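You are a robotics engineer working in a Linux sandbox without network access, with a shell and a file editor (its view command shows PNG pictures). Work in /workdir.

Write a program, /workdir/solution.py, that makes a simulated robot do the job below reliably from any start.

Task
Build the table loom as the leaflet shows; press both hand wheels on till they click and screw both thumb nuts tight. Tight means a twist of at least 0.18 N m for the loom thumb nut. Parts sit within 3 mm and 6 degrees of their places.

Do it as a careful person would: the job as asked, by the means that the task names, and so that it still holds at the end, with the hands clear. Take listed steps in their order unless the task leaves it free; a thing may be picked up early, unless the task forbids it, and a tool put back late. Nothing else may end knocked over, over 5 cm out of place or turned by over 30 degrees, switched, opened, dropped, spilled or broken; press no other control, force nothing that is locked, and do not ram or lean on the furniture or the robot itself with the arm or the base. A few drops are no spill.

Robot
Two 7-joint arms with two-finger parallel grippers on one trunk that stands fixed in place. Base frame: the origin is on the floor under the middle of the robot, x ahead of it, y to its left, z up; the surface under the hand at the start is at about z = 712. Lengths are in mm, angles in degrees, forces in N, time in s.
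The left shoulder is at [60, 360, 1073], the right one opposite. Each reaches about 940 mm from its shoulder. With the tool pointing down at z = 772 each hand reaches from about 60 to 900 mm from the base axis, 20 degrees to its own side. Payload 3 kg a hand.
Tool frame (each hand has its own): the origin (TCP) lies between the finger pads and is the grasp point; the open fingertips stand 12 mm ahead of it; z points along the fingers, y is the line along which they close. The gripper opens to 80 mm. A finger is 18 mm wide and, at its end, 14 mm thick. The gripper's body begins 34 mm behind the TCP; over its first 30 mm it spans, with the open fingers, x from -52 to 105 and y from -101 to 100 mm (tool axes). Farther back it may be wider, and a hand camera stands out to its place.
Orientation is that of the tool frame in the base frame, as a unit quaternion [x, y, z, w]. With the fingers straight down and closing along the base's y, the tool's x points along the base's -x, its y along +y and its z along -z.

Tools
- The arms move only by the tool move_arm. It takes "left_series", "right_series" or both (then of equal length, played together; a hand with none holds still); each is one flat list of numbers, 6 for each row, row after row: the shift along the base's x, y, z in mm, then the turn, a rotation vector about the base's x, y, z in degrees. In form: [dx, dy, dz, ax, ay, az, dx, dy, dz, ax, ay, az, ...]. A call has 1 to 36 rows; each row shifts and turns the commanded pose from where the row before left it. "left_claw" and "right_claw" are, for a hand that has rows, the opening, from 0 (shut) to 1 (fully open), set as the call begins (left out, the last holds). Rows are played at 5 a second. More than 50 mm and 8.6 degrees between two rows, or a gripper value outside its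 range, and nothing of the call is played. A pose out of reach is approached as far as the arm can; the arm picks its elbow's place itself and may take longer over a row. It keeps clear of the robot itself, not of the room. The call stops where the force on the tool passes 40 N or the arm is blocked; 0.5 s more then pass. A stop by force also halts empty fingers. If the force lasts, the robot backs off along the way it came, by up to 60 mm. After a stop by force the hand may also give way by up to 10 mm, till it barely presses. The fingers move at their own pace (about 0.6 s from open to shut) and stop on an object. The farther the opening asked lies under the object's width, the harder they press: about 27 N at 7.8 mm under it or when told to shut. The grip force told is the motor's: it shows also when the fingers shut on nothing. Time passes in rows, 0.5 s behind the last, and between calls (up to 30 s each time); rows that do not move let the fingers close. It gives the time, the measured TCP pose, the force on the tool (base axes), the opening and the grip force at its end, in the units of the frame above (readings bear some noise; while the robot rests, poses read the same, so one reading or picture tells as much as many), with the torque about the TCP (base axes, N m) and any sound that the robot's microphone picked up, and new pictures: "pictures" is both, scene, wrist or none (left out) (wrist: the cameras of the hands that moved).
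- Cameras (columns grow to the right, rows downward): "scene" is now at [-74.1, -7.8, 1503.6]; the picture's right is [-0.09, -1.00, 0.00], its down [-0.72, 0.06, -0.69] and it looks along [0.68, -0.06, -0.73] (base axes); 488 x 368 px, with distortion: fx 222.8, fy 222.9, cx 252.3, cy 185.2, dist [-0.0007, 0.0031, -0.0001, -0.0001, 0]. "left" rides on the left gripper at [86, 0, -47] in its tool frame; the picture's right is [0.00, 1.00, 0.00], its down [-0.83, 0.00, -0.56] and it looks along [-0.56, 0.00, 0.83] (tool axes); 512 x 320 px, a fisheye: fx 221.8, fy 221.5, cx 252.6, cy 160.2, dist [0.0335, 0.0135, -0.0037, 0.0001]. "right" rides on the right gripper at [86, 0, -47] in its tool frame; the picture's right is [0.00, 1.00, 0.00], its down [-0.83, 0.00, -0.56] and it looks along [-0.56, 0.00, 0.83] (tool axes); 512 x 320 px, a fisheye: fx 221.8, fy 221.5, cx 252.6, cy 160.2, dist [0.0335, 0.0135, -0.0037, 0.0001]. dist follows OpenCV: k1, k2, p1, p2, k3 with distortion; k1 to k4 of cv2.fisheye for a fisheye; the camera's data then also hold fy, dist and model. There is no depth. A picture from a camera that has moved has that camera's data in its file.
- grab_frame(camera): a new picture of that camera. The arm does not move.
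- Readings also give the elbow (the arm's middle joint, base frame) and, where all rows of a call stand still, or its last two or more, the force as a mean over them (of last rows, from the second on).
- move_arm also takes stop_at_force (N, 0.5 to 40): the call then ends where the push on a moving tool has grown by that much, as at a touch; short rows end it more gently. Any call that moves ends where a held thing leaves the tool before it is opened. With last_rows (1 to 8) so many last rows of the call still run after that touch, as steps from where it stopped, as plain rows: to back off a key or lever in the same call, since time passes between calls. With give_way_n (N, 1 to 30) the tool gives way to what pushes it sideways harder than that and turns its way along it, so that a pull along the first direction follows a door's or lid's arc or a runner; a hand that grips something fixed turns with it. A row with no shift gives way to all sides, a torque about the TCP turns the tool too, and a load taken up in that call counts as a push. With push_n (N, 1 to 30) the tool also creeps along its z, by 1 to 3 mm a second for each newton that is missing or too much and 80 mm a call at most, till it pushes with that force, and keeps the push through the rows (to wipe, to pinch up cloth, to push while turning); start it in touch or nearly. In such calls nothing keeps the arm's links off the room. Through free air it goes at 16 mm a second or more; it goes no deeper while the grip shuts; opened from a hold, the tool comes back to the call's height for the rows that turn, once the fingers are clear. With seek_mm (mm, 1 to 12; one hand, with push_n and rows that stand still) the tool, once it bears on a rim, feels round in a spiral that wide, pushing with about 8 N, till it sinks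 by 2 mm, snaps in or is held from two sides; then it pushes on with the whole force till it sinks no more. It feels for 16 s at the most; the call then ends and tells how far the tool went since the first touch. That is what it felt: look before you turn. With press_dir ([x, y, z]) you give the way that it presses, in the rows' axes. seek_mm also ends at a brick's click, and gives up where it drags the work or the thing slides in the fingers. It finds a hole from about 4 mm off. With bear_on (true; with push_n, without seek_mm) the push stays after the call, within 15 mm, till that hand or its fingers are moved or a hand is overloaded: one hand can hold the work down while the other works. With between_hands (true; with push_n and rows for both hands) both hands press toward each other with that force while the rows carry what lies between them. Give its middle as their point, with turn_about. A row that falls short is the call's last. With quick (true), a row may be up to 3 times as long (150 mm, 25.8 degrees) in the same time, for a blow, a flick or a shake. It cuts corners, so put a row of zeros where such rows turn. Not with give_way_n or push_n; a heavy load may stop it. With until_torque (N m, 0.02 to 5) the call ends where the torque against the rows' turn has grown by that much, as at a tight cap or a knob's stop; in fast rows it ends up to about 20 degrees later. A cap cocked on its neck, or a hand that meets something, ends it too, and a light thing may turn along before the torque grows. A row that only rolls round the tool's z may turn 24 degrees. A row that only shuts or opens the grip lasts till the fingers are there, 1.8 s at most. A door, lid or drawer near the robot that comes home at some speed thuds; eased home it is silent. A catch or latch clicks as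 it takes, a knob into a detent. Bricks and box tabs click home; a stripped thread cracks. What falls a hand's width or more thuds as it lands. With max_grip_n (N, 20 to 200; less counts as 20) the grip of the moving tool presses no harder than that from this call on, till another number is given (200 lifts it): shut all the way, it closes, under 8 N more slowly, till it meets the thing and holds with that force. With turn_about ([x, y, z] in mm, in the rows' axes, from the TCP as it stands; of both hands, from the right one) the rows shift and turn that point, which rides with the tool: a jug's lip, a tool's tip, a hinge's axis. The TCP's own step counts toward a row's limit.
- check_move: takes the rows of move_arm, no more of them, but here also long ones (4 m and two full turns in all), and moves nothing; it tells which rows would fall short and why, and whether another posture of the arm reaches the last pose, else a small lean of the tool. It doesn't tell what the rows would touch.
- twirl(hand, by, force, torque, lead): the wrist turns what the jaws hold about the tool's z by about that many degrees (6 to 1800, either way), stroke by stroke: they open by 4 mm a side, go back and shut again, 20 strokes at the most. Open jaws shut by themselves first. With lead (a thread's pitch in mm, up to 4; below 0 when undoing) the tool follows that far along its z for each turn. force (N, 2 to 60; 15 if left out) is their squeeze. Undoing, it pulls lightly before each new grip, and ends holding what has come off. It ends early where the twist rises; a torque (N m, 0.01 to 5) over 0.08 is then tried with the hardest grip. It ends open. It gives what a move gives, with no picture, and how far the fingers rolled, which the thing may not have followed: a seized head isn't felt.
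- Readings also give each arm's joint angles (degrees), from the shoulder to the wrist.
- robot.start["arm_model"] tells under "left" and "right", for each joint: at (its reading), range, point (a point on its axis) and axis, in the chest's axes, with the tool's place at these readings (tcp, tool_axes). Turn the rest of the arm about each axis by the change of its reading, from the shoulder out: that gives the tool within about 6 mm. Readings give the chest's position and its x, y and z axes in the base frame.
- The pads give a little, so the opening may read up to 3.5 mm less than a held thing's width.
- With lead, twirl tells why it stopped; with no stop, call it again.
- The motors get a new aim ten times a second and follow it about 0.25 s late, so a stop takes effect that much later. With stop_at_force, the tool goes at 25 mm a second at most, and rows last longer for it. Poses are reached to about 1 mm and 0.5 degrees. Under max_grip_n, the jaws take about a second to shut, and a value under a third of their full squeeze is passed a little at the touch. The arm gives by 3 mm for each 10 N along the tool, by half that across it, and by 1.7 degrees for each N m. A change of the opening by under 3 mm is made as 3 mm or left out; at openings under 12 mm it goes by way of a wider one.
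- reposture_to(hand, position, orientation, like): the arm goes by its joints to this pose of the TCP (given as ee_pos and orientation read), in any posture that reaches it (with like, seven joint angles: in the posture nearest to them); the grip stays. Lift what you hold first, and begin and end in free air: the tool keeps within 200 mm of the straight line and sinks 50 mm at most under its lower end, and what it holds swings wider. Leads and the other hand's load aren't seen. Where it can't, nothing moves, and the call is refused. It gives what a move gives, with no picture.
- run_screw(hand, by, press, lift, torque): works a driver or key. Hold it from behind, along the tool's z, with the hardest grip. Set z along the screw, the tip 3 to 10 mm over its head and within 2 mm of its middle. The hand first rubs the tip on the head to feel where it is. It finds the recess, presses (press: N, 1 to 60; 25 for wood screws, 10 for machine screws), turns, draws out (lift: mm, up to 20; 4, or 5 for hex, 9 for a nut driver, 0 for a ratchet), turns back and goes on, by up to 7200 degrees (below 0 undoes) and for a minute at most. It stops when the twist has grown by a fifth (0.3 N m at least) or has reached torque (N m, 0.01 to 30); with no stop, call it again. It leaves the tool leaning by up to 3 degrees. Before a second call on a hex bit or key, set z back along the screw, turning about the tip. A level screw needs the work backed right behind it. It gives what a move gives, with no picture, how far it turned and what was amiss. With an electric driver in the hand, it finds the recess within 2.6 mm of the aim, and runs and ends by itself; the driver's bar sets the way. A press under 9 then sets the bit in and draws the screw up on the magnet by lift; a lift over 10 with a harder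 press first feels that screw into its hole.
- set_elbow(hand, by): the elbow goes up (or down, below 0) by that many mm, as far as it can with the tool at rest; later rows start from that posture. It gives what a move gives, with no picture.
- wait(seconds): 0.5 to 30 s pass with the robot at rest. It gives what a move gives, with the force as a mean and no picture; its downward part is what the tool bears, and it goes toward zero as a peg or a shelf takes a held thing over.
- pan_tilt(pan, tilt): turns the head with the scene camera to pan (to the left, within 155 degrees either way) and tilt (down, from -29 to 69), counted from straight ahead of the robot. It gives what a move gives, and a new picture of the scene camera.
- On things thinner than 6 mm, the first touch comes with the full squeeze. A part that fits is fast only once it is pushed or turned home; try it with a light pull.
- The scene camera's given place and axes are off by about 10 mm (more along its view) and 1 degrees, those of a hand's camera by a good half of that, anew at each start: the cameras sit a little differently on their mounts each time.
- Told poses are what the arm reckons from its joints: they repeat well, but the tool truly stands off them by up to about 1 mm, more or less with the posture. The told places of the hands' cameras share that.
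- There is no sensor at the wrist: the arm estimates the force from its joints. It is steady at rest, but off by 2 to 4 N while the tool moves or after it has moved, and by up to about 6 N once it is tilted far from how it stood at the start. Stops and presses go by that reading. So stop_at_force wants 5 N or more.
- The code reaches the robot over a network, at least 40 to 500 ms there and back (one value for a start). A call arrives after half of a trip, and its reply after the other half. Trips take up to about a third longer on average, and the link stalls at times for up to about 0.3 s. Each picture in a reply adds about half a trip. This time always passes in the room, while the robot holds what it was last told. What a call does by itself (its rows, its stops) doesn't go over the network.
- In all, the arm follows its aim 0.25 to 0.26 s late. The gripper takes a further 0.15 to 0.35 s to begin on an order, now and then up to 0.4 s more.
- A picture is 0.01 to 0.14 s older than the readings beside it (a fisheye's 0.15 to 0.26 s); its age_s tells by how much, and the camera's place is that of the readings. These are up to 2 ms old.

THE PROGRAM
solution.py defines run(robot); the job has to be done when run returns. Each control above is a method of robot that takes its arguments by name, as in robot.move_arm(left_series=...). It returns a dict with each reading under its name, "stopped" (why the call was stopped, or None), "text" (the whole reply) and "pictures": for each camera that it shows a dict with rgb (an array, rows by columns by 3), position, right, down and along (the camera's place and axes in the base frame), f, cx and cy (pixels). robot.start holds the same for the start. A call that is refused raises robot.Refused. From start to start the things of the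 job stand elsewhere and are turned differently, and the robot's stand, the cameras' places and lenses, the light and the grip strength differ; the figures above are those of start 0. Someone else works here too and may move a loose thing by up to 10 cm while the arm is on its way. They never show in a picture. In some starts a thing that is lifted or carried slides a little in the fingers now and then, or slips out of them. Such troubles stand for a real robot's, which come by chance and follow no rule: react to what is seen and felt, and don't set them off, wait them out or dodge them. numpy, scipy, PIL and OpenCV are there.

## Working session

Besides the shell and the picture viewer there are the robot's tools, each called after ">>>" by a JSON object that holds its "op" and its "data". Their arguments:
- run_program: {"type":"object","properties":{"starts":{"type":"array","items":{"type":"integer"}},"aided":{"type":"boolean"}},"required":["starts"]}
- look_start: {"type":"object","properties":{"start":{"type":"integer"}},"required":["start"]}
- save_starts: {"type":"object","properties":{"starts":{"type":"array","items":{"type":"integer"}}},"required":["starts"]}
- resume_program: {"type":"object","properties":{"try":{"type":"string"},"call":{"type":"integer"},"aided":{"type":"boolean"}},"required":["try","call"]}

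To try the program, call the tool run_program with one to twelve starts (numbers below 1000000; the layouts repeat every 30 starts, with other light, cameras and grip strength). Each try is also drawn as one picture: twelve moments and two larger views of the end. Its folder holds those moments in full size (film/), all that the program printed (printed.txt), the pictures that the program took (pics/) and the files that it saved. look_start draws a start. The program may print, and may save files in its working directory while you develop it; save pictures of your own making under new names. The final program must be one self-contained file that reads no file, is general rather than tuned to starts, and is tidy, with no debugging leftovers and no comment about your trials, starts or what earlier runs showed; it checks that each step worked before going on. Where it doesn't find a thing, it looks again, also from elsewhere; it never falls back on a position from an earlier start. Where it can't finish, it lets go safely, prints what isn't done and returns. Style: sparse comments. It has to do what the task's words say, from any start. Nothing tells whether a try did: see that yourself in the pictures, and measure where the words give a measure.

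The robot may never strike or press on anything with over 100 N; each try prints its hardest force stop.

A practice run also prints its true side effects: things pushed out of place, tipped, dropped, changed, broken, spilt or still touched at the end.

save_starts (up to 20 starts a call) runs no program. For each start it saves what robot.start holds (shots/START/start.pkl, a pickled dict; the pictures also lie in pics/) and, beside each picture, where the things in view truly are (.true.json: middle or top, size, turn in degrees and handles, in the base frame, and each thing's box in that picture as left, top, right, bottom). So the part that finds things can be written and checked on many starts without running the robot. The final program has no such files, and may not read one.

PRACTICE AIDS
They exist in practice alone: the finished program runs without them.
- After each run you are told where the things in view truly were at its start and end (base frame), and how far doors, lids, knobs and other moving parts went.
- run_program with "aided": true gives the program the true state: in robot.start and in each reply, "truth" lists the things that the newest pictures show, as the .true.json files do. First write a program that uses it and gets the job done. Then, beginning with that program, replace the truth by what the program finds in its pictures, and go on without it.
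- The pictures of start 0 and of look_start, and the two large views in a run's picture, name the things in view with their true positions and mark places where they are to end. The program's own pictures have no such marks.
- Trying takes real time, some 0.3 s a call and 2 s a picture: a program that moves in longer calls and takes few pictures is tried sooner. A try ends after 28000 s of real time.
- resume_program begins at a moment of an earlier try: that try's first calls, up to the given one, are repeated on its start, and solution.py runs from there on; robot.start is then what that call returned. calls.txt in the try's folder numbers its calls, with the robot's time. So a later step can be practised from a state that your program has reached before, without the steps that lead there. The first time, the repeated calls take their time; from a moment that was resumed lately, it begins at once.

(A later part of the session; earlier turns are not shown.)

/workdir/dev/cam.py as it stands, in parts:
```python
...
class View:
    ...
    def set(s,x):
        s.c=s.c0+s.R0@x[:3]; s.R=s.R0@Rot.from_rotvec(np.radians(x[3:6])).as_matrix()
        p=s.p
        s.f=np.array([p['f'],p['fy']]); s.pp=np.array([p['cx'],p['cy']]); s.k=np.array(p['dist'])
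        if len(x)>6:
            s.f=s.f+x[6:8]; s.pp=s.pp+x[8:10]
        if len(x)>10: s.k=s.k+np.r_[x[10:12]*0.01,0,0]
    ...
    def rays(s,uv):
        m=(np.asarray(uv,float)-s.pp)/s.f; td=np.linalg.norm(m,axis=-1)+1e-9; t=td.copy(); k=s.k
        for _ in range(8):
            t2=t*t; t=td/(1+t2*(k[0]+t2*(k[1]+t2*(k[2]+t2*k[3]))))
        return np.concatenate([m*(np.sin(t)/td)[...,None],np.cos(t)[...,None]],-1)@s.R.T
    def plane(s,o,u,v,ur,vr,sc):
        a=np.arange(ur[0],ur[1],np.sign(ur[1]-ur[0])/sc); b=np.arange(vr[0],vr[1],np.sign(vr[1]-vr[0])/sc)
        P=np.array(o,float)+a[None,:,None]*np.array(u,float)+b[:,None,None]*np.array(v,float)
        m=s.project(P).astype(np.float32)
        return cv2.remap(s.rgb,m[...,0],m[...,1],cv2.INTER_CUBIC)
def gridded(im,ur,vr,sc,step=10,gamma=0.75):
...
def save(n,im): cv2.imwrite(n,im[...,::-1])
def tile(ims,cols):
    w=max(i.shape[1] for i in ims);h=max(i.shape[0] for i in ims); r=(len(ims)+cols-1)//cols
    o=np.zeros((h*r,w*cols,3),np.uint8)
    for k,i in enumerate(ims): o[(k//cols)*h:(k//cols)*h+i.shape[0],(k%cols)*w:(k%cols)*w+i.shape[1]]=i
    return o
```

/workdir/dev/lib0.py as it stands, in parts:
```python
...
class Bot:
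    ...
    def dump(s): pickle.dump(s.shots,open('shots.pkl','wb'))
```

View /workdir/tmp/a.png

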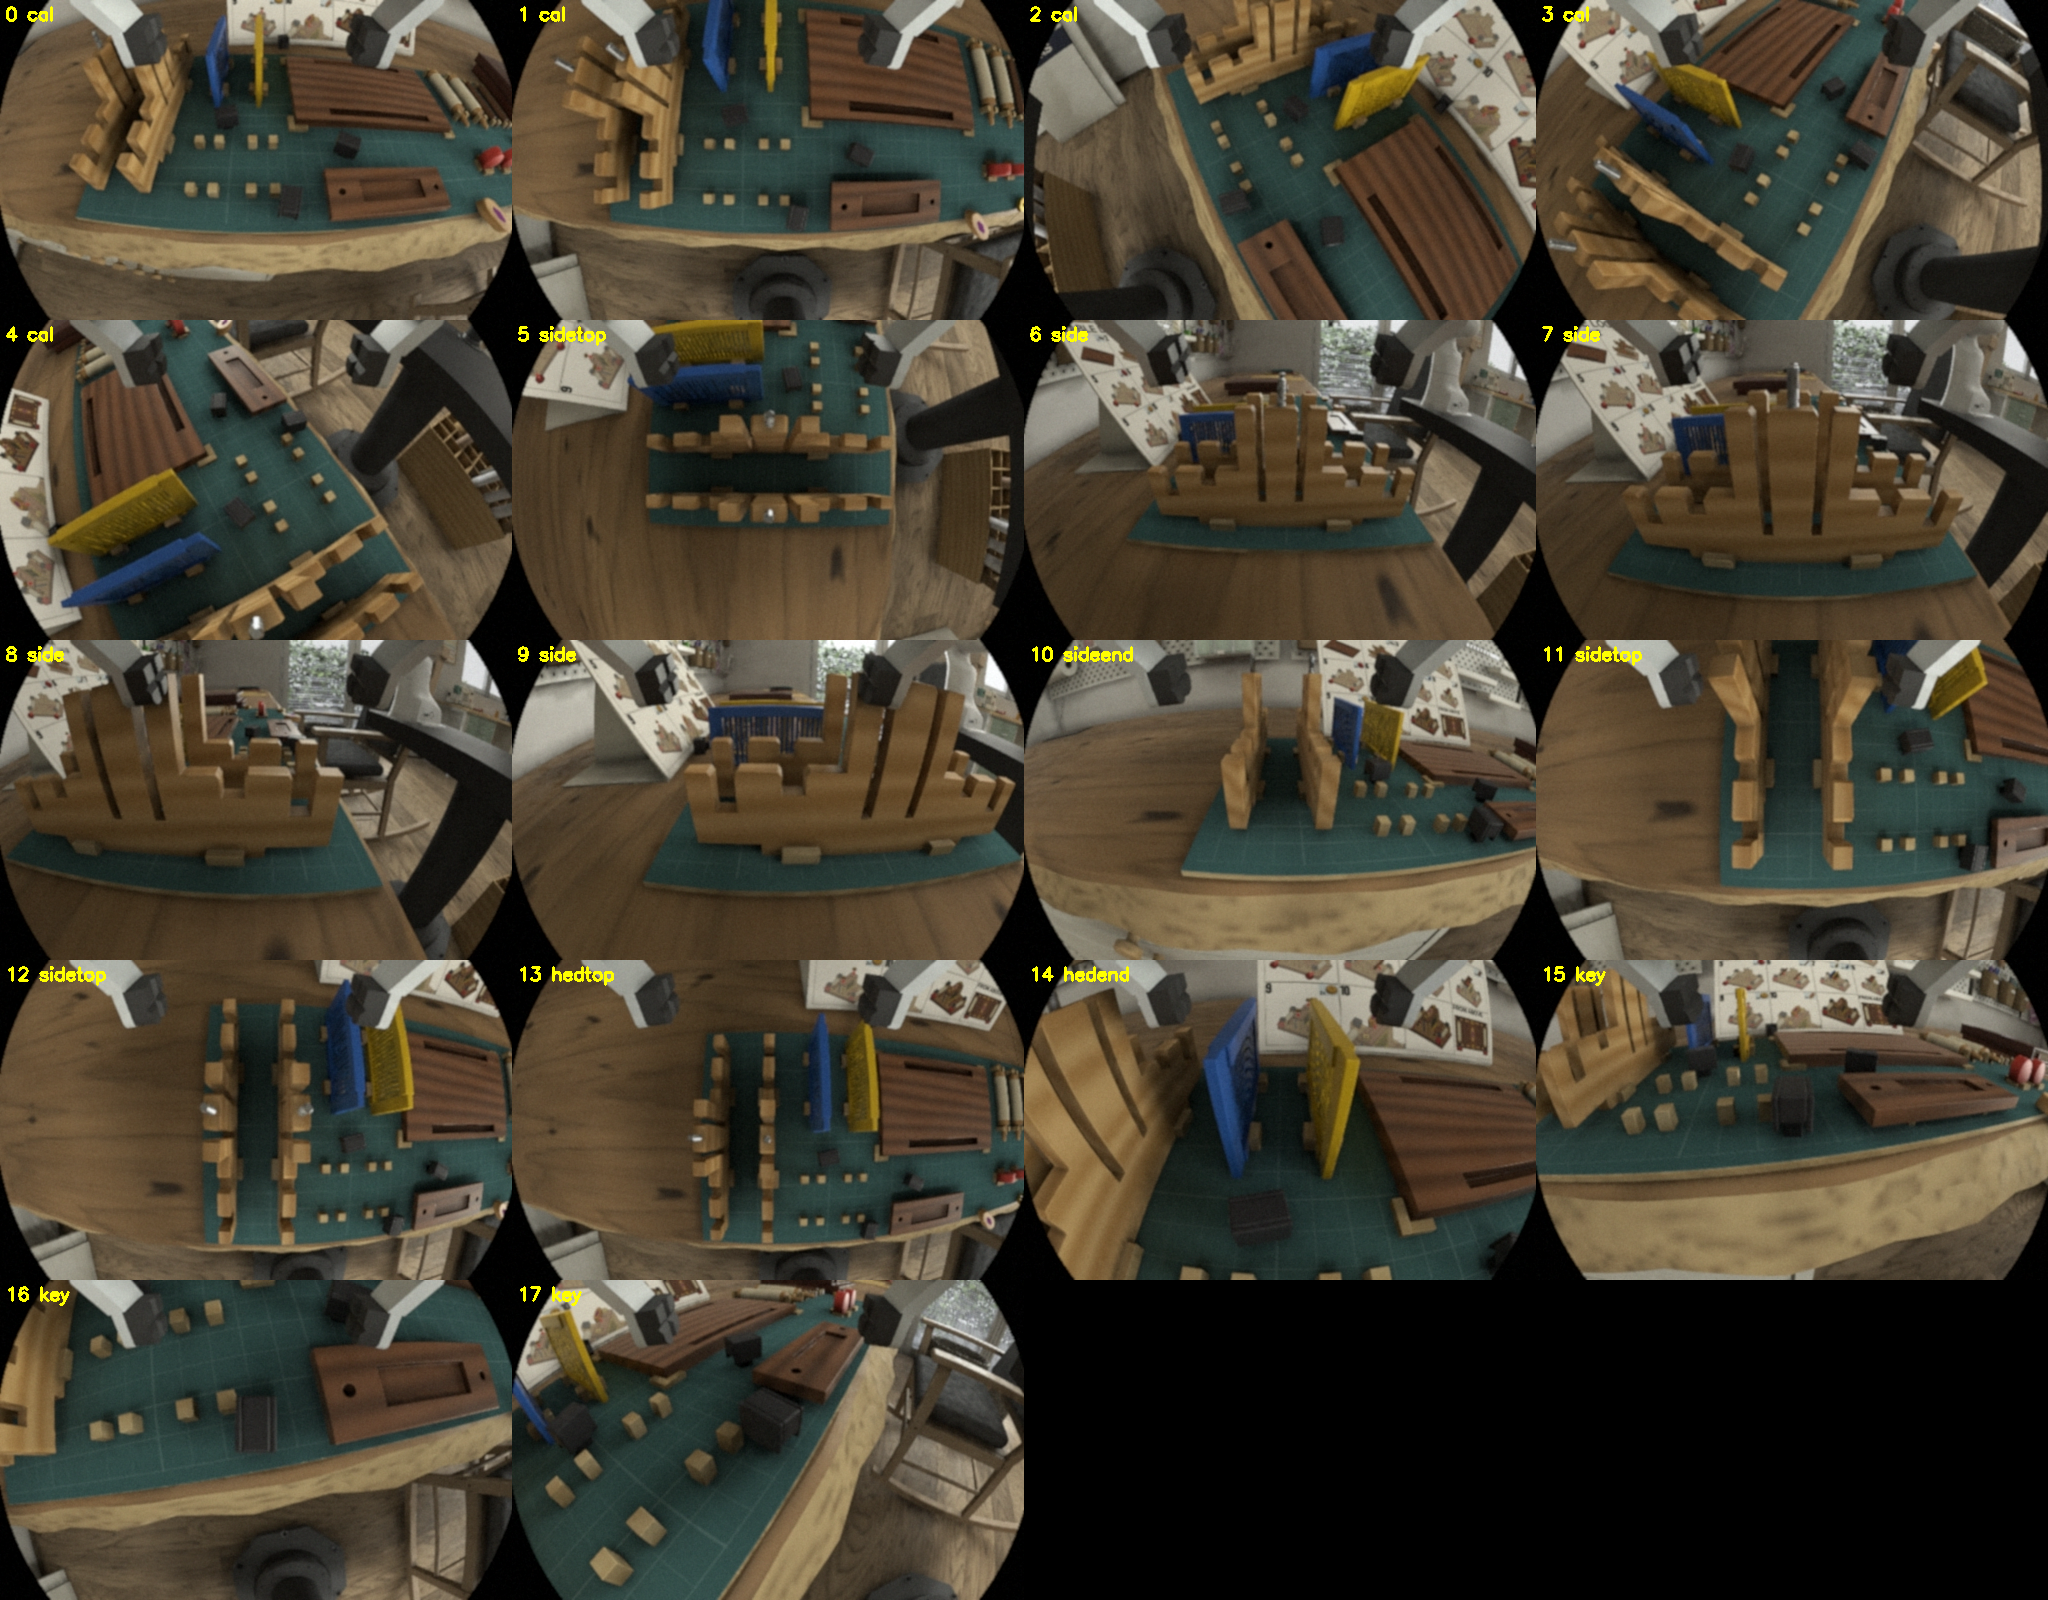

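View /workdir/tmp/b.png

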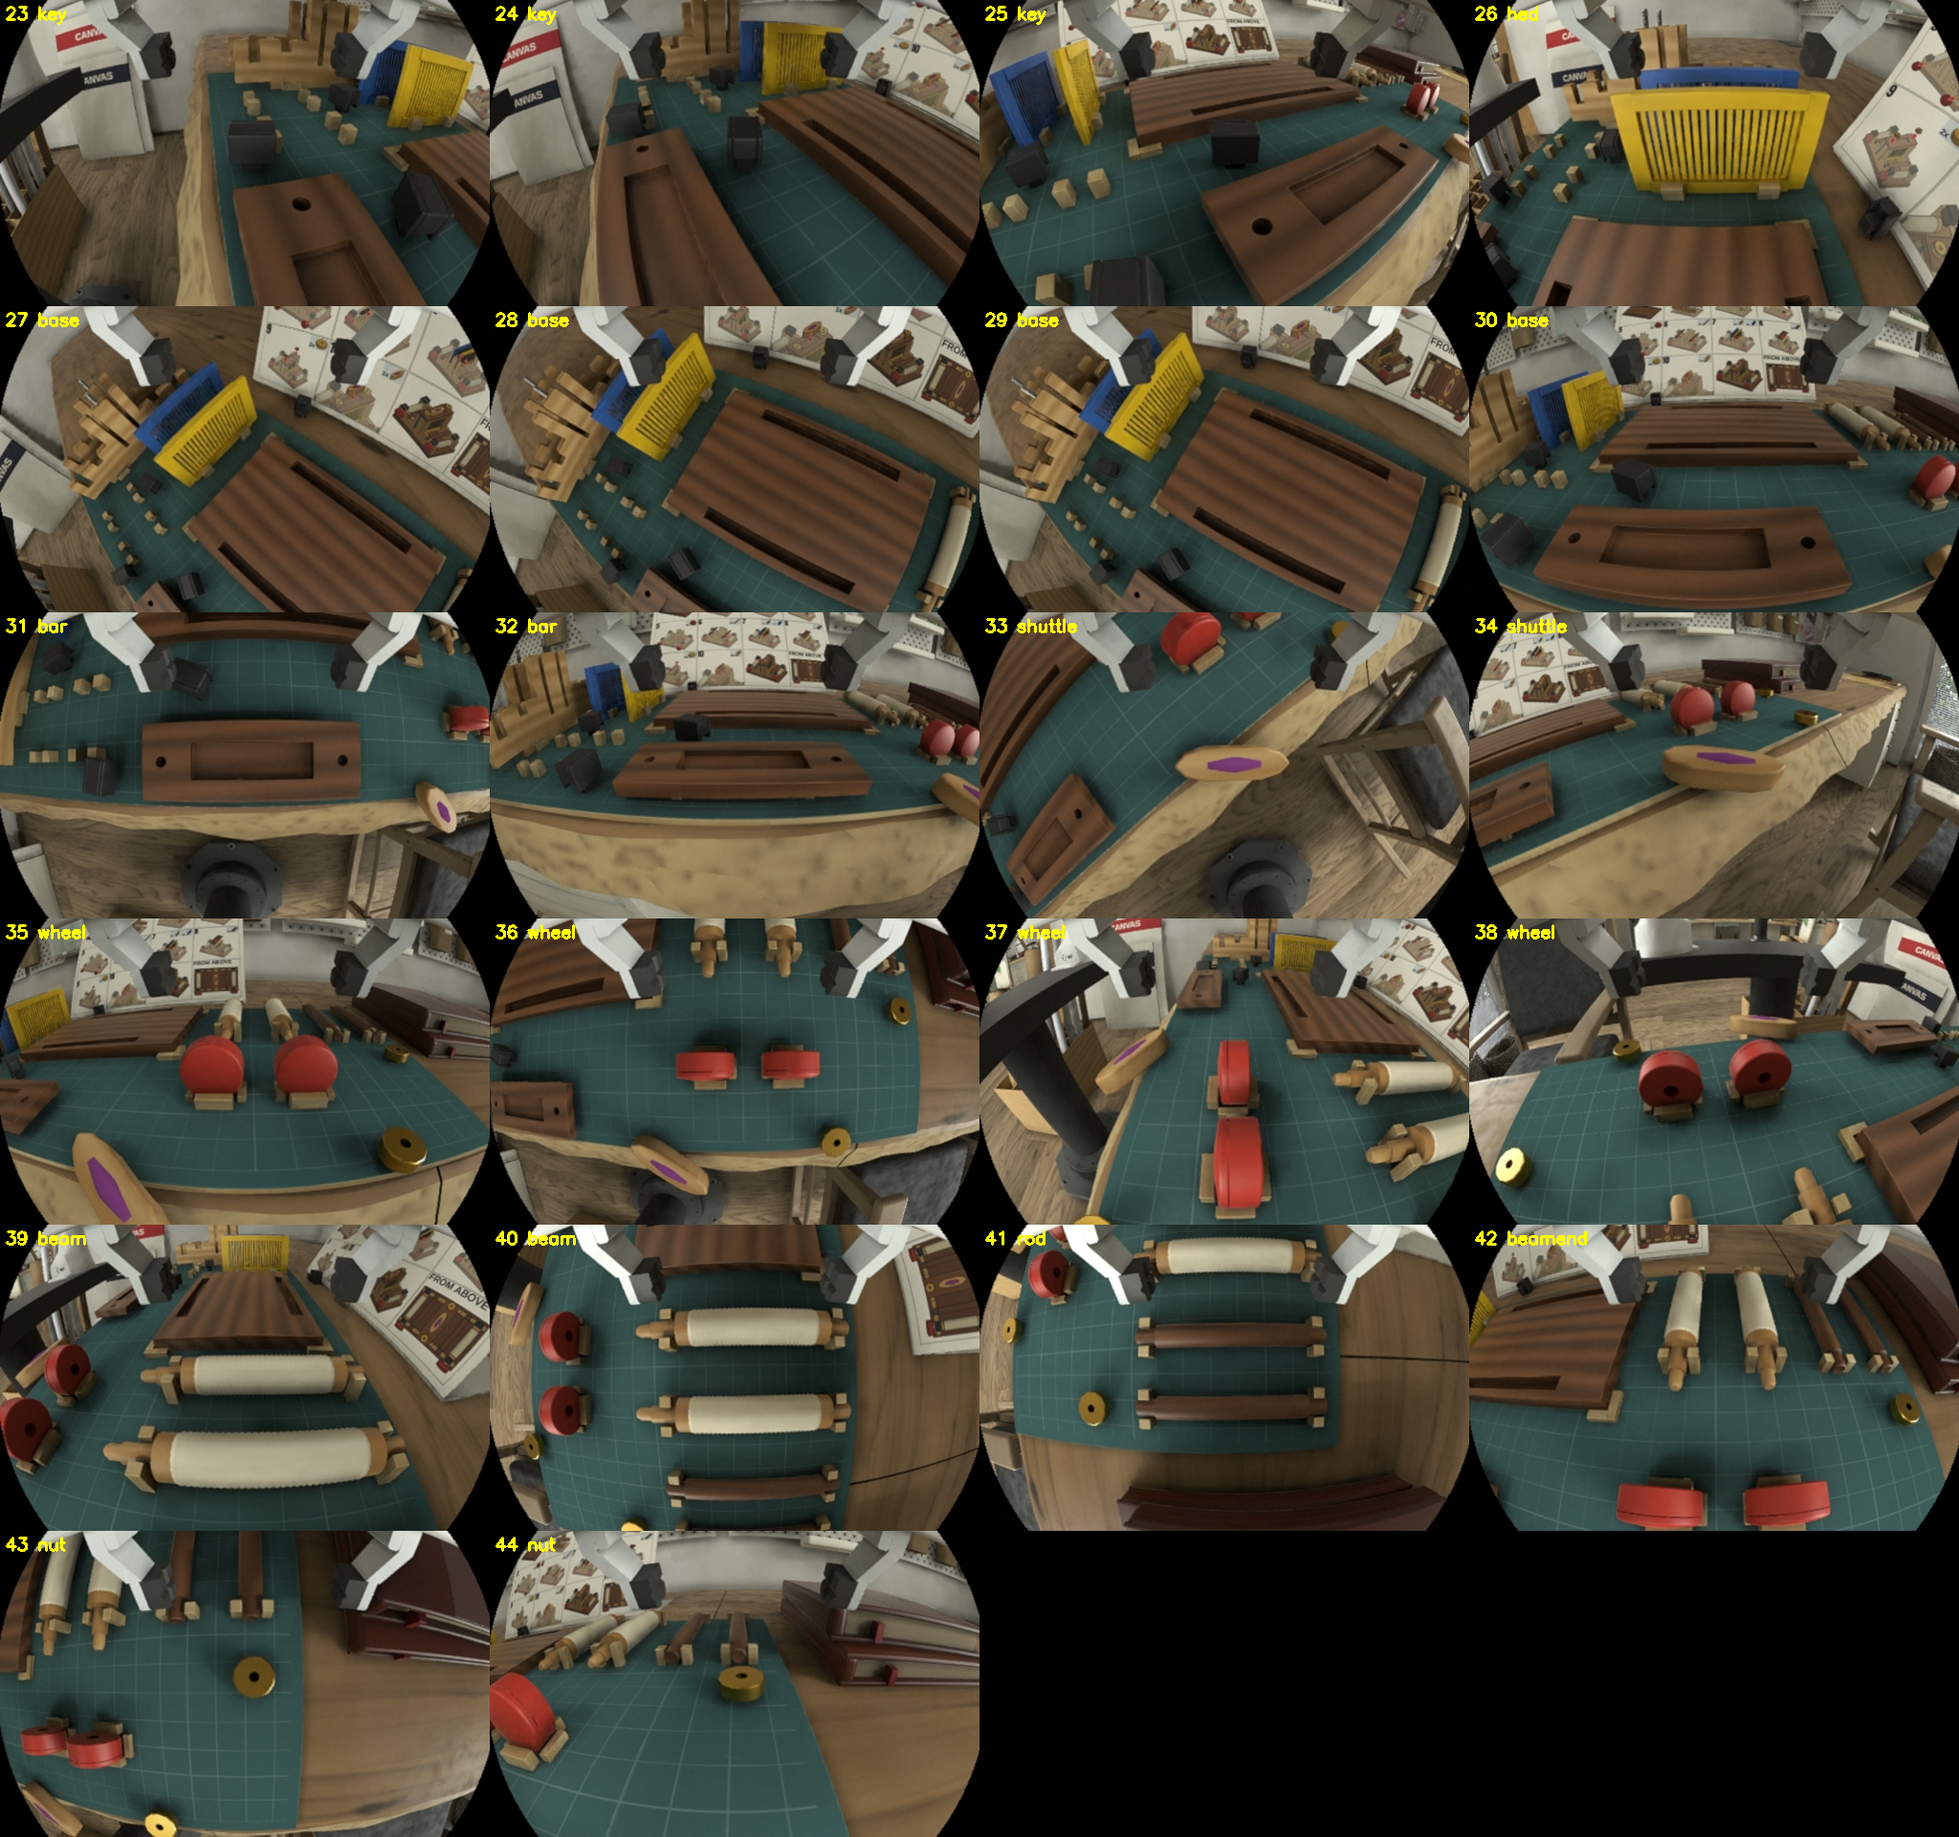

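```bash
cd /workdir/dev; cat > ba.py <<'E'
from cam import *
import time
def feats(v):
    g=cv2.cvtColor(v.rgb,cv2.COLOR_RGB2GRAY); g=(255*(g/255.)**0.7).astype(np.uint8)
    m=np.zeros(g.shape,np.uint8); cv2.circle(m,(253,160),245,255,-1); m[228:,:]=0; m[228:,190:325]=255
    k,d=cv2.SIFT_create(contrastThreshold=0.012,enable_precise_upscale=True).detectAndCompute(g,m)
    d=np.sqrt(d/(d.sum(1,keepdims=True)+1e-9))
    return np.array([a.pt for a in k]),d
def pairs(V):
    F=[feats(v) for v in V]; out=[]
    for i in range(len(V)):
        for j in range(i):
            D=2-2*F[i][1]@F[j][1].T; o=np.argsort(D,1)[:,:2]; r=np.arange(len(D))
            ok=(D[r,o[:,0]]<0.7*D[r,o[:,1]])&(D.argmin(0)[o[:,0]]==r)
            a,b=F[i][0][ok],F[j][0][o[ok,0]]
            if len(a)<5: continue
            e,dep=epi(V[i],V[j],a,b,True); k=(abs(e)<12)&(dep>50)
            if k.sum()>4: out.append((i,j,a[k],b[k]))
    return out
def epi(A,B,a,b,depth=False):
    ra,rb=A.rays(a),B.rays(b); t=B.c-A.c; L=np.linalg.norm(t); t=t/L
    na,nb=np.cross(t,ra),np.cross(t,rb)
    e=222*(na*rb).sum(1)/np.sqrt((na**2).sum(1)+(nb**2).sum(1)+1e-9)
    if depth:
        n=np.cross(ra,rb); return e,L*(nb*n).sum(1)/((n*n).sum(1)+1e-12)
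    return e
def calib(V,P,n=6):
    def res(x):
        for v in V: v.set(x)
        return np.concatenate([epi(V[i],V[j],a,b) for i,j,a,b in P])
    x=np.zeros(n)
    for fs in (2,0.7,0.3): r=least_squares(res,x,loss='cauchy',f_scale=fs); x=r.x
    e=res(x); sd=np.sqrt(np.diag(np.linalg.inv(r.jac.T@r.jac)))*0.3
    return x,np.median(abs(e)),len(e),sd
if __name__=='__main__':
    np.set_printoptions(precision=2,suppress=True,linewidth=150)
    S=pickle.load(open('../runs/005_start0/shots.pkl','rb')); C={}
    for h in('left','right'):
        V=[View(s) for s in S if s['cam']==h]; P=pairs(V)
        print(h,calib(V,P,12)); print(h,calib(V,P,10)); print(h,'5 views',calib(V[:5],[p for p in P if p[0]<5])); r=calib(V,P); print(h,r); C[h]=r[0]
    pickle.dump(C,open('cal0.pkl','wb'))
E
time python3 ba.py
```

```text
left (array([-1.13, -5.93, 12.83,  0.29, -0.51, -0.24,  0.43,  0.37, -1.35, -0.91, -0.29,  0.08]), np.float64(0.6115442198516513), 3460, array([0.07, 0.11, 0.23, 0.07, 0.08, 0.02, 0.29, 0.28, 0.3 , 0.28, 0.33, 0.23]))
left (array([-1.13, -5.84, 12.95,  0.34, -0.53, -0.24, -0.01, -0.  , -1.45, -1.04]), np.float64(0.6129923505391845), 3460, array([0.07, 0.1 , 0.22, 0.07, 0.07, 0.02, 0.15, 0.17, 0.29, 0.28]))
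left 5 views (array([ 0.16, -4.7 , 30.09,  0.13, -0.47,  0.32]), np.float64(0.4958581115980413), 555, array([ 0.29,  0.34, 11.49,  0.04,  0.07,  0.14]))
left (array([-0.99, -5.63, 12.66,  0.09, -0.18, -0.25]), np.float64(0.6177287568436142), 3460, array([0.07, 0.09, 0.15, 0.01, 0.01, 0.02]))
right (array([ 3.07, -3.46,  0.29, -0.04, -0.1 ,  0.45,  0.59,  0.37, -1.68,  0.2 , -0.08, -0.01]), np.float64(0.3689566765036183), 8242, array([0.04, 0.05, 0.09, 0.03, 0.04, 0.01, 0.13, 0.12, 0.14, 0.13, 0.15, 0.1 ]))
right (array([ 3.08, -3.43,  0.34, -0.02, -0.11,  0.45,  0.43,  0.25, -1.7 ,  0.17]), np.float64(0.3683410717741157), 8242, array([0.04, 0.05, 0.09, 0.03, 0.04, 0.01, 0.05, 0.07, 0.14, 0.13]))
right 5 views (array([   3.85,   -4.31, -207.42,    0.06,    0.49,   -0.03]), np.float64(0.35577955075349244), 808, array([ 0.55,  0.56, 65.58,  0.03,  0.05,  0.1 ]))
right (array([ 3.36, -3.61,  0.78, -0.02,  0.29,  0.46]), np.float64(0.3733548627557709), 8242, array([0.04, 0.05, 0.07, 0.01, 0.01, 0.01]))
real	0m51.987s
user	1m8.676s
sys	0m0.293s
```

```bash
cd /workdir/dev; cat > ba2.py <<'E'
from ba import *
from scipy.sparse import lil_matrix
np.set_printoptions(precision=2,suppress=True,linewidth=150)
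def free(V,P,x0,sp=0.7,sa=0.15):
    n=len(V); X=np.tile(x0,(n,1))
    for it in range(12):
        H=np.zeros((6*n+6,6*n+6)); g=np.zeros(6*n+6); E=[]
        for v,x in zip(V,X): v.set(x)
        for i,j,a,b in P:
            e=epi(V[i],V[j],a,b); E.append(e); J=[]
            for q in(i,j):
                for k in range(6):
                    d=np.zeros(6); d[k]=0.01; V[q].set(X[q]+d); J.append((epi(V[i],V[j],a,b)-e)/0.01)
                V[q].set(X[q])
            J=np.array(J).T; w=1/(0.4**2+e**2); ix=np.r_[6*i:6*i+6,6*j:6*j+6]
            H[np.ix_(ix,ix)]+=J.T@(J*w[:,None]); g[ix]+=J.T@(w*e)
        W=np.diag([sp**-2]*3+[sa**-2]*3)
        for i in range(n):
            ix=np.r_[6*i:6*i+6,6*n:6*n+6]; J=np.c_[np.eye(6),-np.eye(6)]
            H[np.ix_(ix,ix)]+=J.T@W@J; g[ix]+=J.T@W@(X[i]-x0)
        d=-np.linalg.solve(H,g); X+=d[:-6].reshape(n,6); x0=x0+d[-6:]
    print('med',np.median(abs(np.concatenate(E))),x0)
    return x0,X
if __name__=='__main__':
    S=pickle.load(open('../runs/005_start0/shots.pkl','rb')); C=pickle.load(open('cal0.pkl','rb')); A=[]
    for h in('left','right'):
        V=[View(s) for s in S if s['cam']==h]; P=pairs(V); x0,X=free(V,P,C[h]); A+=list(X)
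        for v,x in zip(V,X): print(v.p['tag'],v.R0@(x-x0)[:3],v.R0@(x-x0)[3:],v.p['state'][h+'_joint angles'])
    pickle.dump(A,open('cal0v.pkl','wb'))
E
time python3 ba2.py
```

```text
med 0.4164554101407519 [-1.12 -5.8  13.37  0.06 -0.16 -0.25]
cal [-0.34  0.99  0.08] [0.02 0.1  0.04] [22.1, 18.8, 9.9, 123.9, -5.4, 37.9, 35.7]
cal [ 0.04 -0.11  0.34] [-0.01 -0.08  0.01] [16.0, 47.2, 11.5, 72.8, 4.4, 87.9, 24.9]
cal [-0.39 -0.1  -0.21] [ 0.08 -0.21  0.19] [27.2, 24.8, 3.0, 112.3, 12.5, 43.3, 81.0]
cal [ 0.4  -0.11 -0.47] [ 0.03 -0.02 -0.08] [14.8, 25.4, 15.1, 110.5, -14.4, 54.1, -22.0]
cal [-0.03  0.09 -0.35] [-0.  -0.  -0.1] [8.5, 26.8, 21.0, 111.2, -27.5, 46.5, -73.1]
sidetop [ 0.17  0.64 -0.4 ] [-0.03 -0.09  0.04] [17.7, 36.1, 10.5, 92.6, -38.0, 73.7, -44.7]
side [-0.18 -0.41  0.21] [-0.13  0.06 -0.03] [-22.3, 29.1, 23.9, 114.3, 20.7, 41.2, -107.1]
side [0.12 0.58 0.68] [ 0.24 -0.    0.03] [-18.4, 30.9, 25.1, 114.3, 20.7, 37.7, -103.1]
side [ 0.03 -0.07  0.06] [-0.17 -0.06 -0.03] [-21.6, 25.8, 28.6, 129.3, 27.9, 28.7, -110.6]
side [-0.02  0.01  0.05] [-0.07  0.06 -0.01] [-14.9, 44.7, 22.5, 95.5, 14.4, 41.8, -98.9]
sideend [-0.17 -0.38 -0.05] [ 0.03 -0.1  -0.05] [-13.8, 18.5, 24.3, 140.3, -101.9, 10.8, 107.4]
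sidetop [ 0.02 -0.93  0.18] [ 0.04 -0.05 -0.02] [-1.7, 44.0, 18.4, 89.2, -5.3, 77.9, 17.7]
sidetop [ 0.38  0.19 -0.43] [ 0.04  0.48 -0.05] [2.0, 53.9, 16.7, 59.9, -5.8, 96.9, 16.5]
hedtop [0.02 0.61 0.16] [-0.11 -0.02 -0.03] [8.1, 65.0, 16.1, 32.7, -5.8, 111.9, 18.1]
hedend [-0.11 -0.49  0.13] [ 0.02 -0.01  0.01] [19.9, 38.7, 3.7, 105.5, -20.8, 23.6, 40.7]
key [0.11 0.23 0.07] [ 0.01 -0.05  0.08] [50.9, 33.3, -22.1, 126.5, -67.1, -2.1, 91.3]
key [-0.01 -0.7   0.05] [-0.02 -0.04  0.01] [11.1, 55.9, 25.5, 81.5, -11.4, 75.0, 26.5]
key [-0.03 -0.04 -0.09] [ 0.08  0.02 -0.02] [2.2, 36.6, 28.4, 123.3, -35.5, 18.7, -2.4]
med 0.23730881948855487 [ 3.11 -3.63  0.69 -0.04  0.3   0.46]
cal [ 0.43  0.49 -0.22] [-0.12  0.15  0.  ] [10.3, 10.6, 7.9, 136.3, -2.9, 33.5, 20.5]
cal [ 0.36  0.69 -0.49] [ 0.04  0.09 -0.03] [7.0, 37.5, 7.9, 88.8, 2.8, 82.9, 13.3]
cal [ 0.63 -0.43 -0.75] [ 0.02  0.02 -0.19] [15.7, 17.1, 1.9, 124.0, 14.1, 41.9, 67.0]
cal [-0.26  0.5  -0.5 ] [-0.    0.02  0.07] [5.6, 17.0, 10.5, 123.6, -13.8, 47.3, -34.0]
cal [-0.26  0.17 -0.04] [ 0.06  0.01 -0.08] [-0.7, 18.6, 16.0, 123.7, -24.6, 38.3, -86.1]
key [-0.22 -0.08  0.16] [ 0.1  -0.02  0.  ] [12.3, 37.7, 24.8, 122.7, 1.5, 8.5, -50.2]
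key [ 0.54 -0.24 -0.45] [ 0.05 -0.01 -0.02] [9.1, 37.9, 20.3, 120.4, 3.3, 8.1, -43.8]
key [ 0.28 -0.38  0.02] [-0.09 -0.1   0.12] [68.8, 43.8, -34.2, 116.0, 13.6, 18.6, 57.2]
hed [0.3  0.18 0.34] [-0.02 -0.11 -0.09] [19.2, 58.6, 12.9, 68.8, 10.0, 44.7, -71.2]
base [-0.51 -0.05 -0.18] [ 0.03 -0.02  0.05] [22.6, 70.6, 2.5, 29.0, 5.5, 91.6, -20.9]
base [-0.55  0.14  0.68] [ 0.04  0.02 -0.  ] [21.6, 74.3, 2.4, 26.4, 5.4, 96.7, -9.3]
base [-0.18  0.45  0.3 ] [-0.02  0.03  0.03] [21.5, 76.4, 2.9, 22.7, 5.0, 98.2, -8.7]
base [-0.3  -0.26 -0.13] [ 0.22 -0.05  0.03] [54.5, 31.7, -27.5, 132.3, -12.9, -2.6, 46.4]
bar [0.26 0.44 0.08] [ 0.02  0.08 -0.06] [23.0, 50.3, 1.1, 84.2, 12.4, 77.4, 17.9]
bar [-0.43  0.11 -0.01] [-0.08  0.03  0.05] [66.3, 33.2, -32.3, 138.2, -6.5, -6.3, 47.8]
shuttle [ 0.04 -0.12  0.06] [ 0.01 -0.02  0.01] [14.9, 33.0, -12.3, 119.5, 34.4, 60.1, 16.8]
shuttle [0.12 0.02 0.45] [-0.04 -0.01  0.07] [75.7, 33.6, -47.3, 152.1, 7.8, -3.2, 67.3]
wheel [-0.14  0.21  0.02] [ 0.05  0.02 -0.02] [24.4, 26.9, -23.0, 146.3, -26.2, -18.2, 32.6]
wheel [ 0.01  0.13 -0.32] [ 0.01  0.06 -0.05] [-9.4, 46.7, 16.5, 90.4, -8.6, 78.7, 10.5]
wheel [ 0.16 -0.44 -0.12] [0.06 0.04 0.  ] [-39.2, 32.6, 40.9, 132.2, -13.9, 23.6, -80.1]
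wheel [0.1  0.68 0.98] [-0.01 -0.03 -0.08] [-43.8, 41.8, 49.2, 117.9, -34.9, 54.2, -142.0]
beam [ 0.52 -0.38 -0.3 ] [0.12 0.03 0.01] [-28.1, 50.3, 35.1, 97.9, -17.4, 40.0, -80.0]
beam [-0.44 -0.51 -0.82] [-0.1   0.06 -0.13] [4.5, 51.4, 13.5, 85.0, -49.2, 65.0, -45.8]
rod [0.71 0.48 0.82] [ 0.07 -0.12  0.15] [-3.9, 49.4, 10.6, 89.8, -52.7, 57.2, -50.6]
beamend [-0.16 -0.3  -0.3 ] [-0.05  0.07 -0.  ] [-9.5, 35.7, 13.6, 112.5, -14.4, 33.4, 13.9]
nut [-0.92 -0.33  0.74] [0.07 0.09 0.16] [-13.6, 58.9, 8.9, 69.8, -11.3, 86.2, -2.5]
nut [ 0.1  -0.93  0.06] [-0.1  -0.1  -0.03] [-19.4, 33.8, 5.8, 133.4, -15.0, -11.5, 0.1]
real	0m19.165s
user	0m25.691s
sys	0m0.388s
```

```bash
cd /workdir/dev; cat > m.py <<'E'
from cam import *
S=pickle.load(open('../runs/005_start0/shots.pkl','rb')); A=pickle.load(open('cal0v.pkl','rb'))
V=[View(s,a) for s,a in zip(S,A)]
X,Y,Z=np.eye(3)
def G(i,o,u,v,ur,vr,sc,step=10,gamma=0.75): return gridded(V[i].plane(o,u,v,ur,vr,sc),ur,vr,sc,step,gamma)
E
python3 -c "
from m import *
save('../tmp/a.png',G(7,[665,241,718],X,Z,(-130,130),(145,-8),6))
save('../tmp/b.png',tile([G(8,[665,241,718],-X,Z,(0,130),(135,-8),7),G(9,[665,241,718],X,Z,(0,130),(135,-8),7)],2))
"
```

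```text
(no output)
```

View /workdir/tmp/a.png

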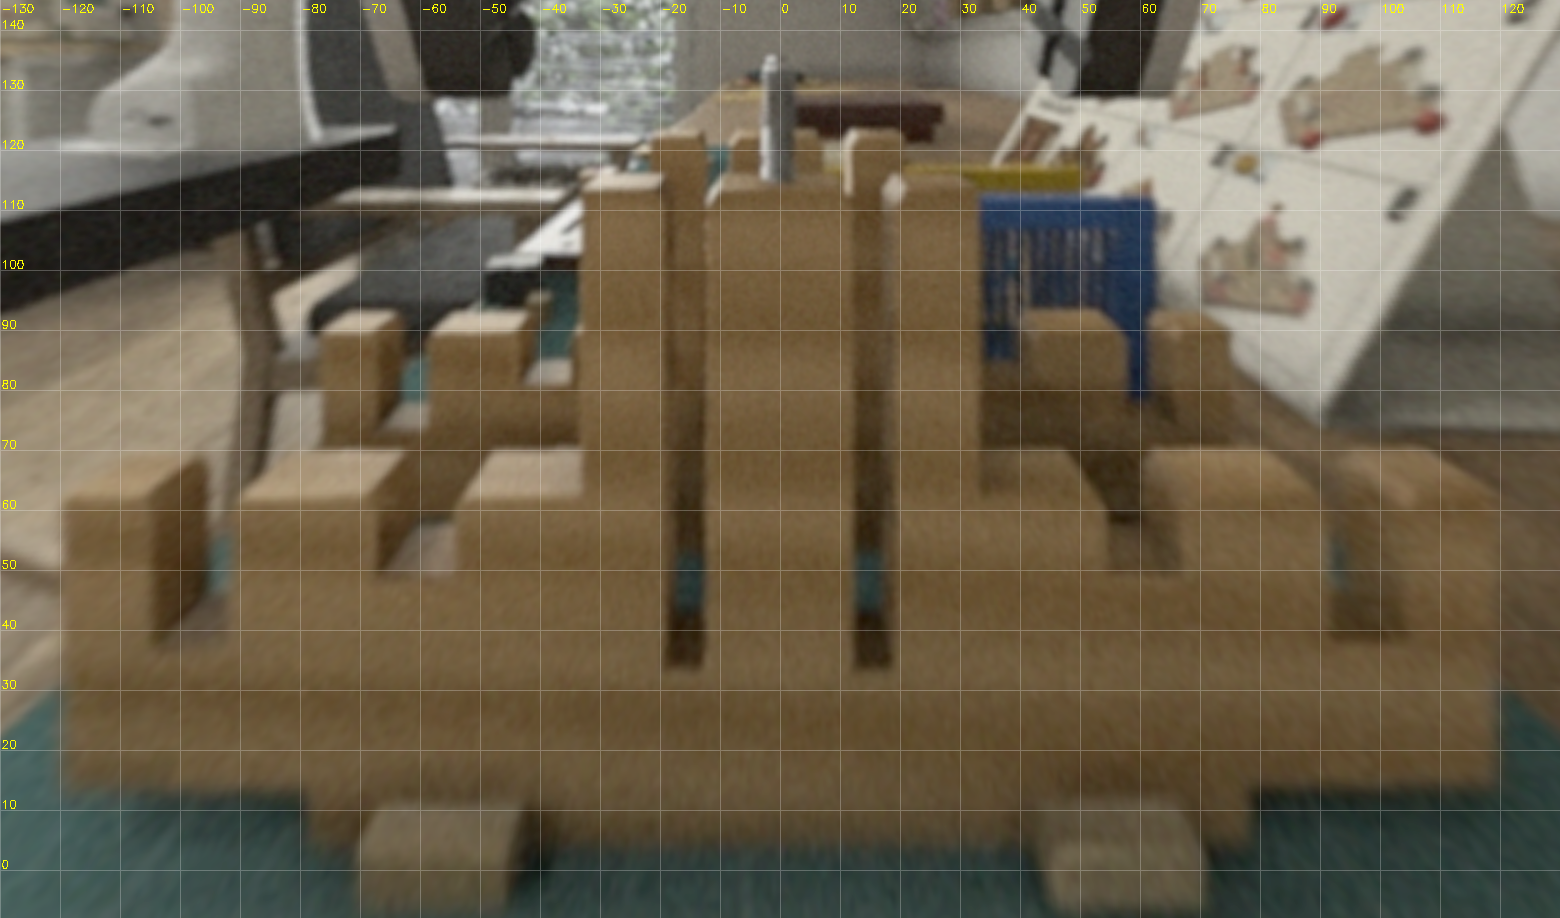

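View /workdir/tmp/b.png

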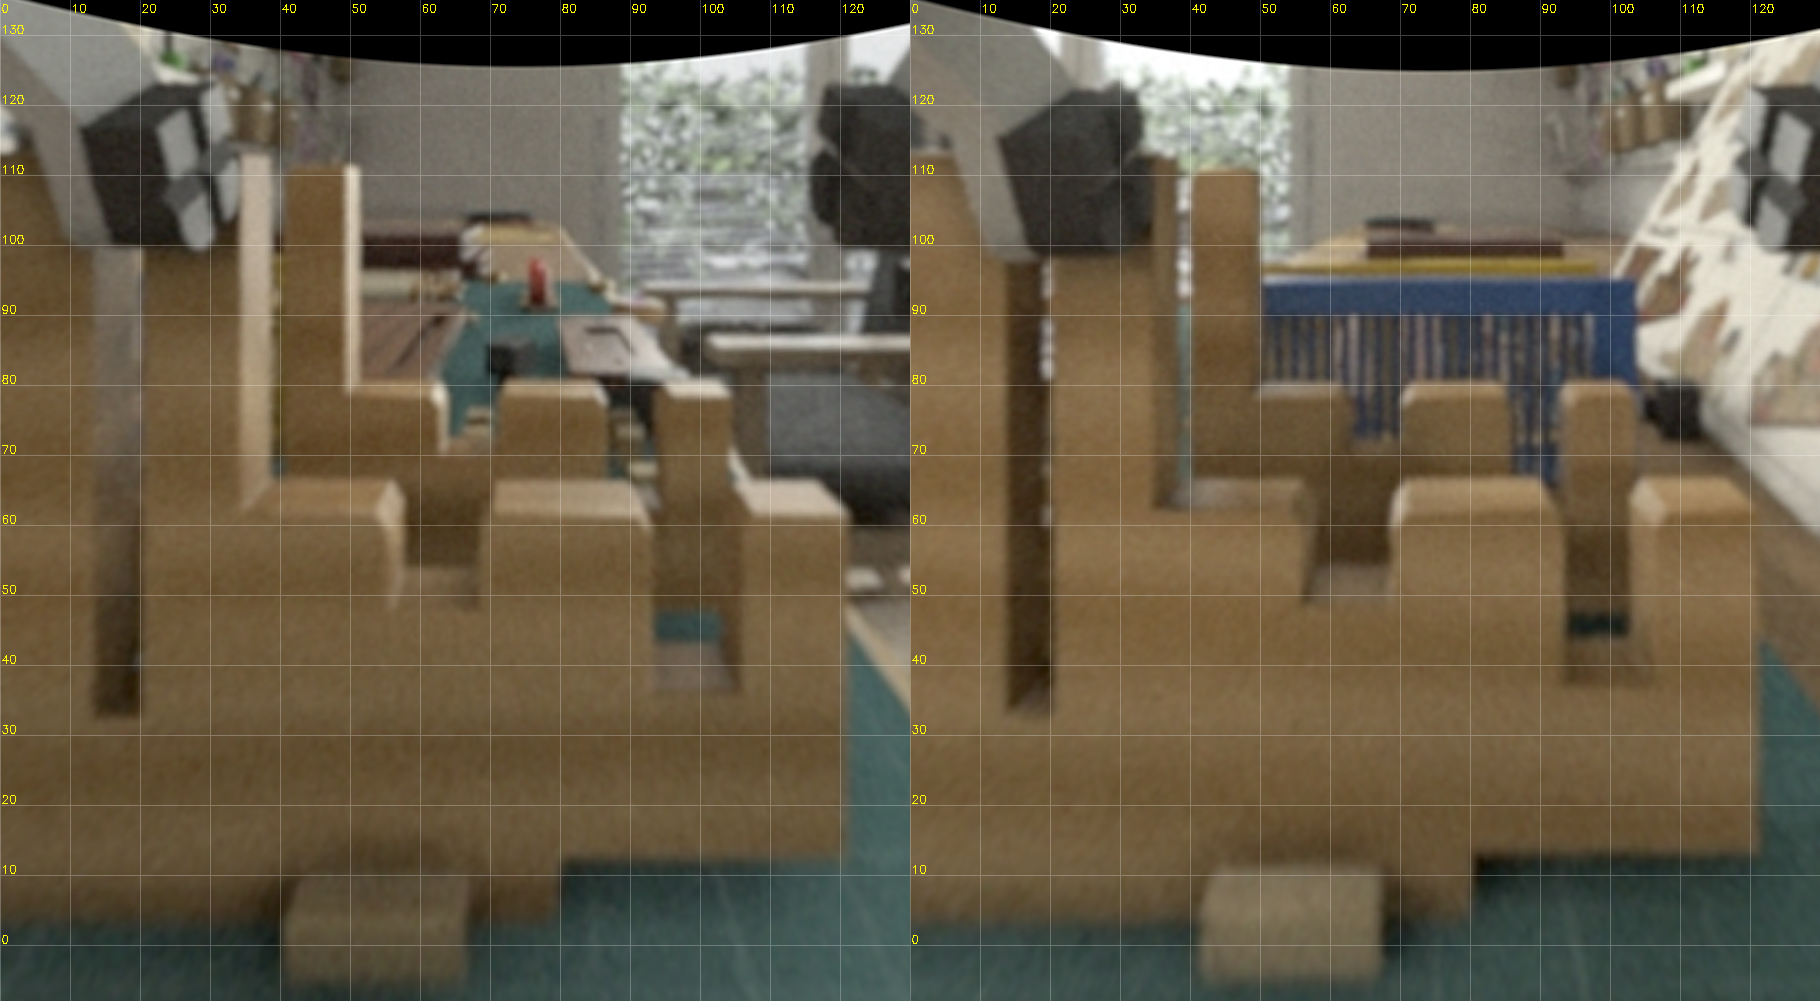

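```bash
cd /workdir/dev; python3 -c "
from m import *
save('../tmp/a.png',tile([G(28,[0,0,736],Y,X,(40,-240),(830,640),5.5,gamma=0.6)],1))
save('../tmp/b.png',tile([G(40,[0,0,731],X,Y,(640,815),(-260,-370),5),G(41,[0,0,726],X,Y,(640,815),(-370,-480),5),G(26,[0,57,718],X,Z,(655,830),(100,-10),5),G(31,[0,0,736],Y,X,(5,-170),(600,490),5)],2))
"
```

```text
(no output)
```

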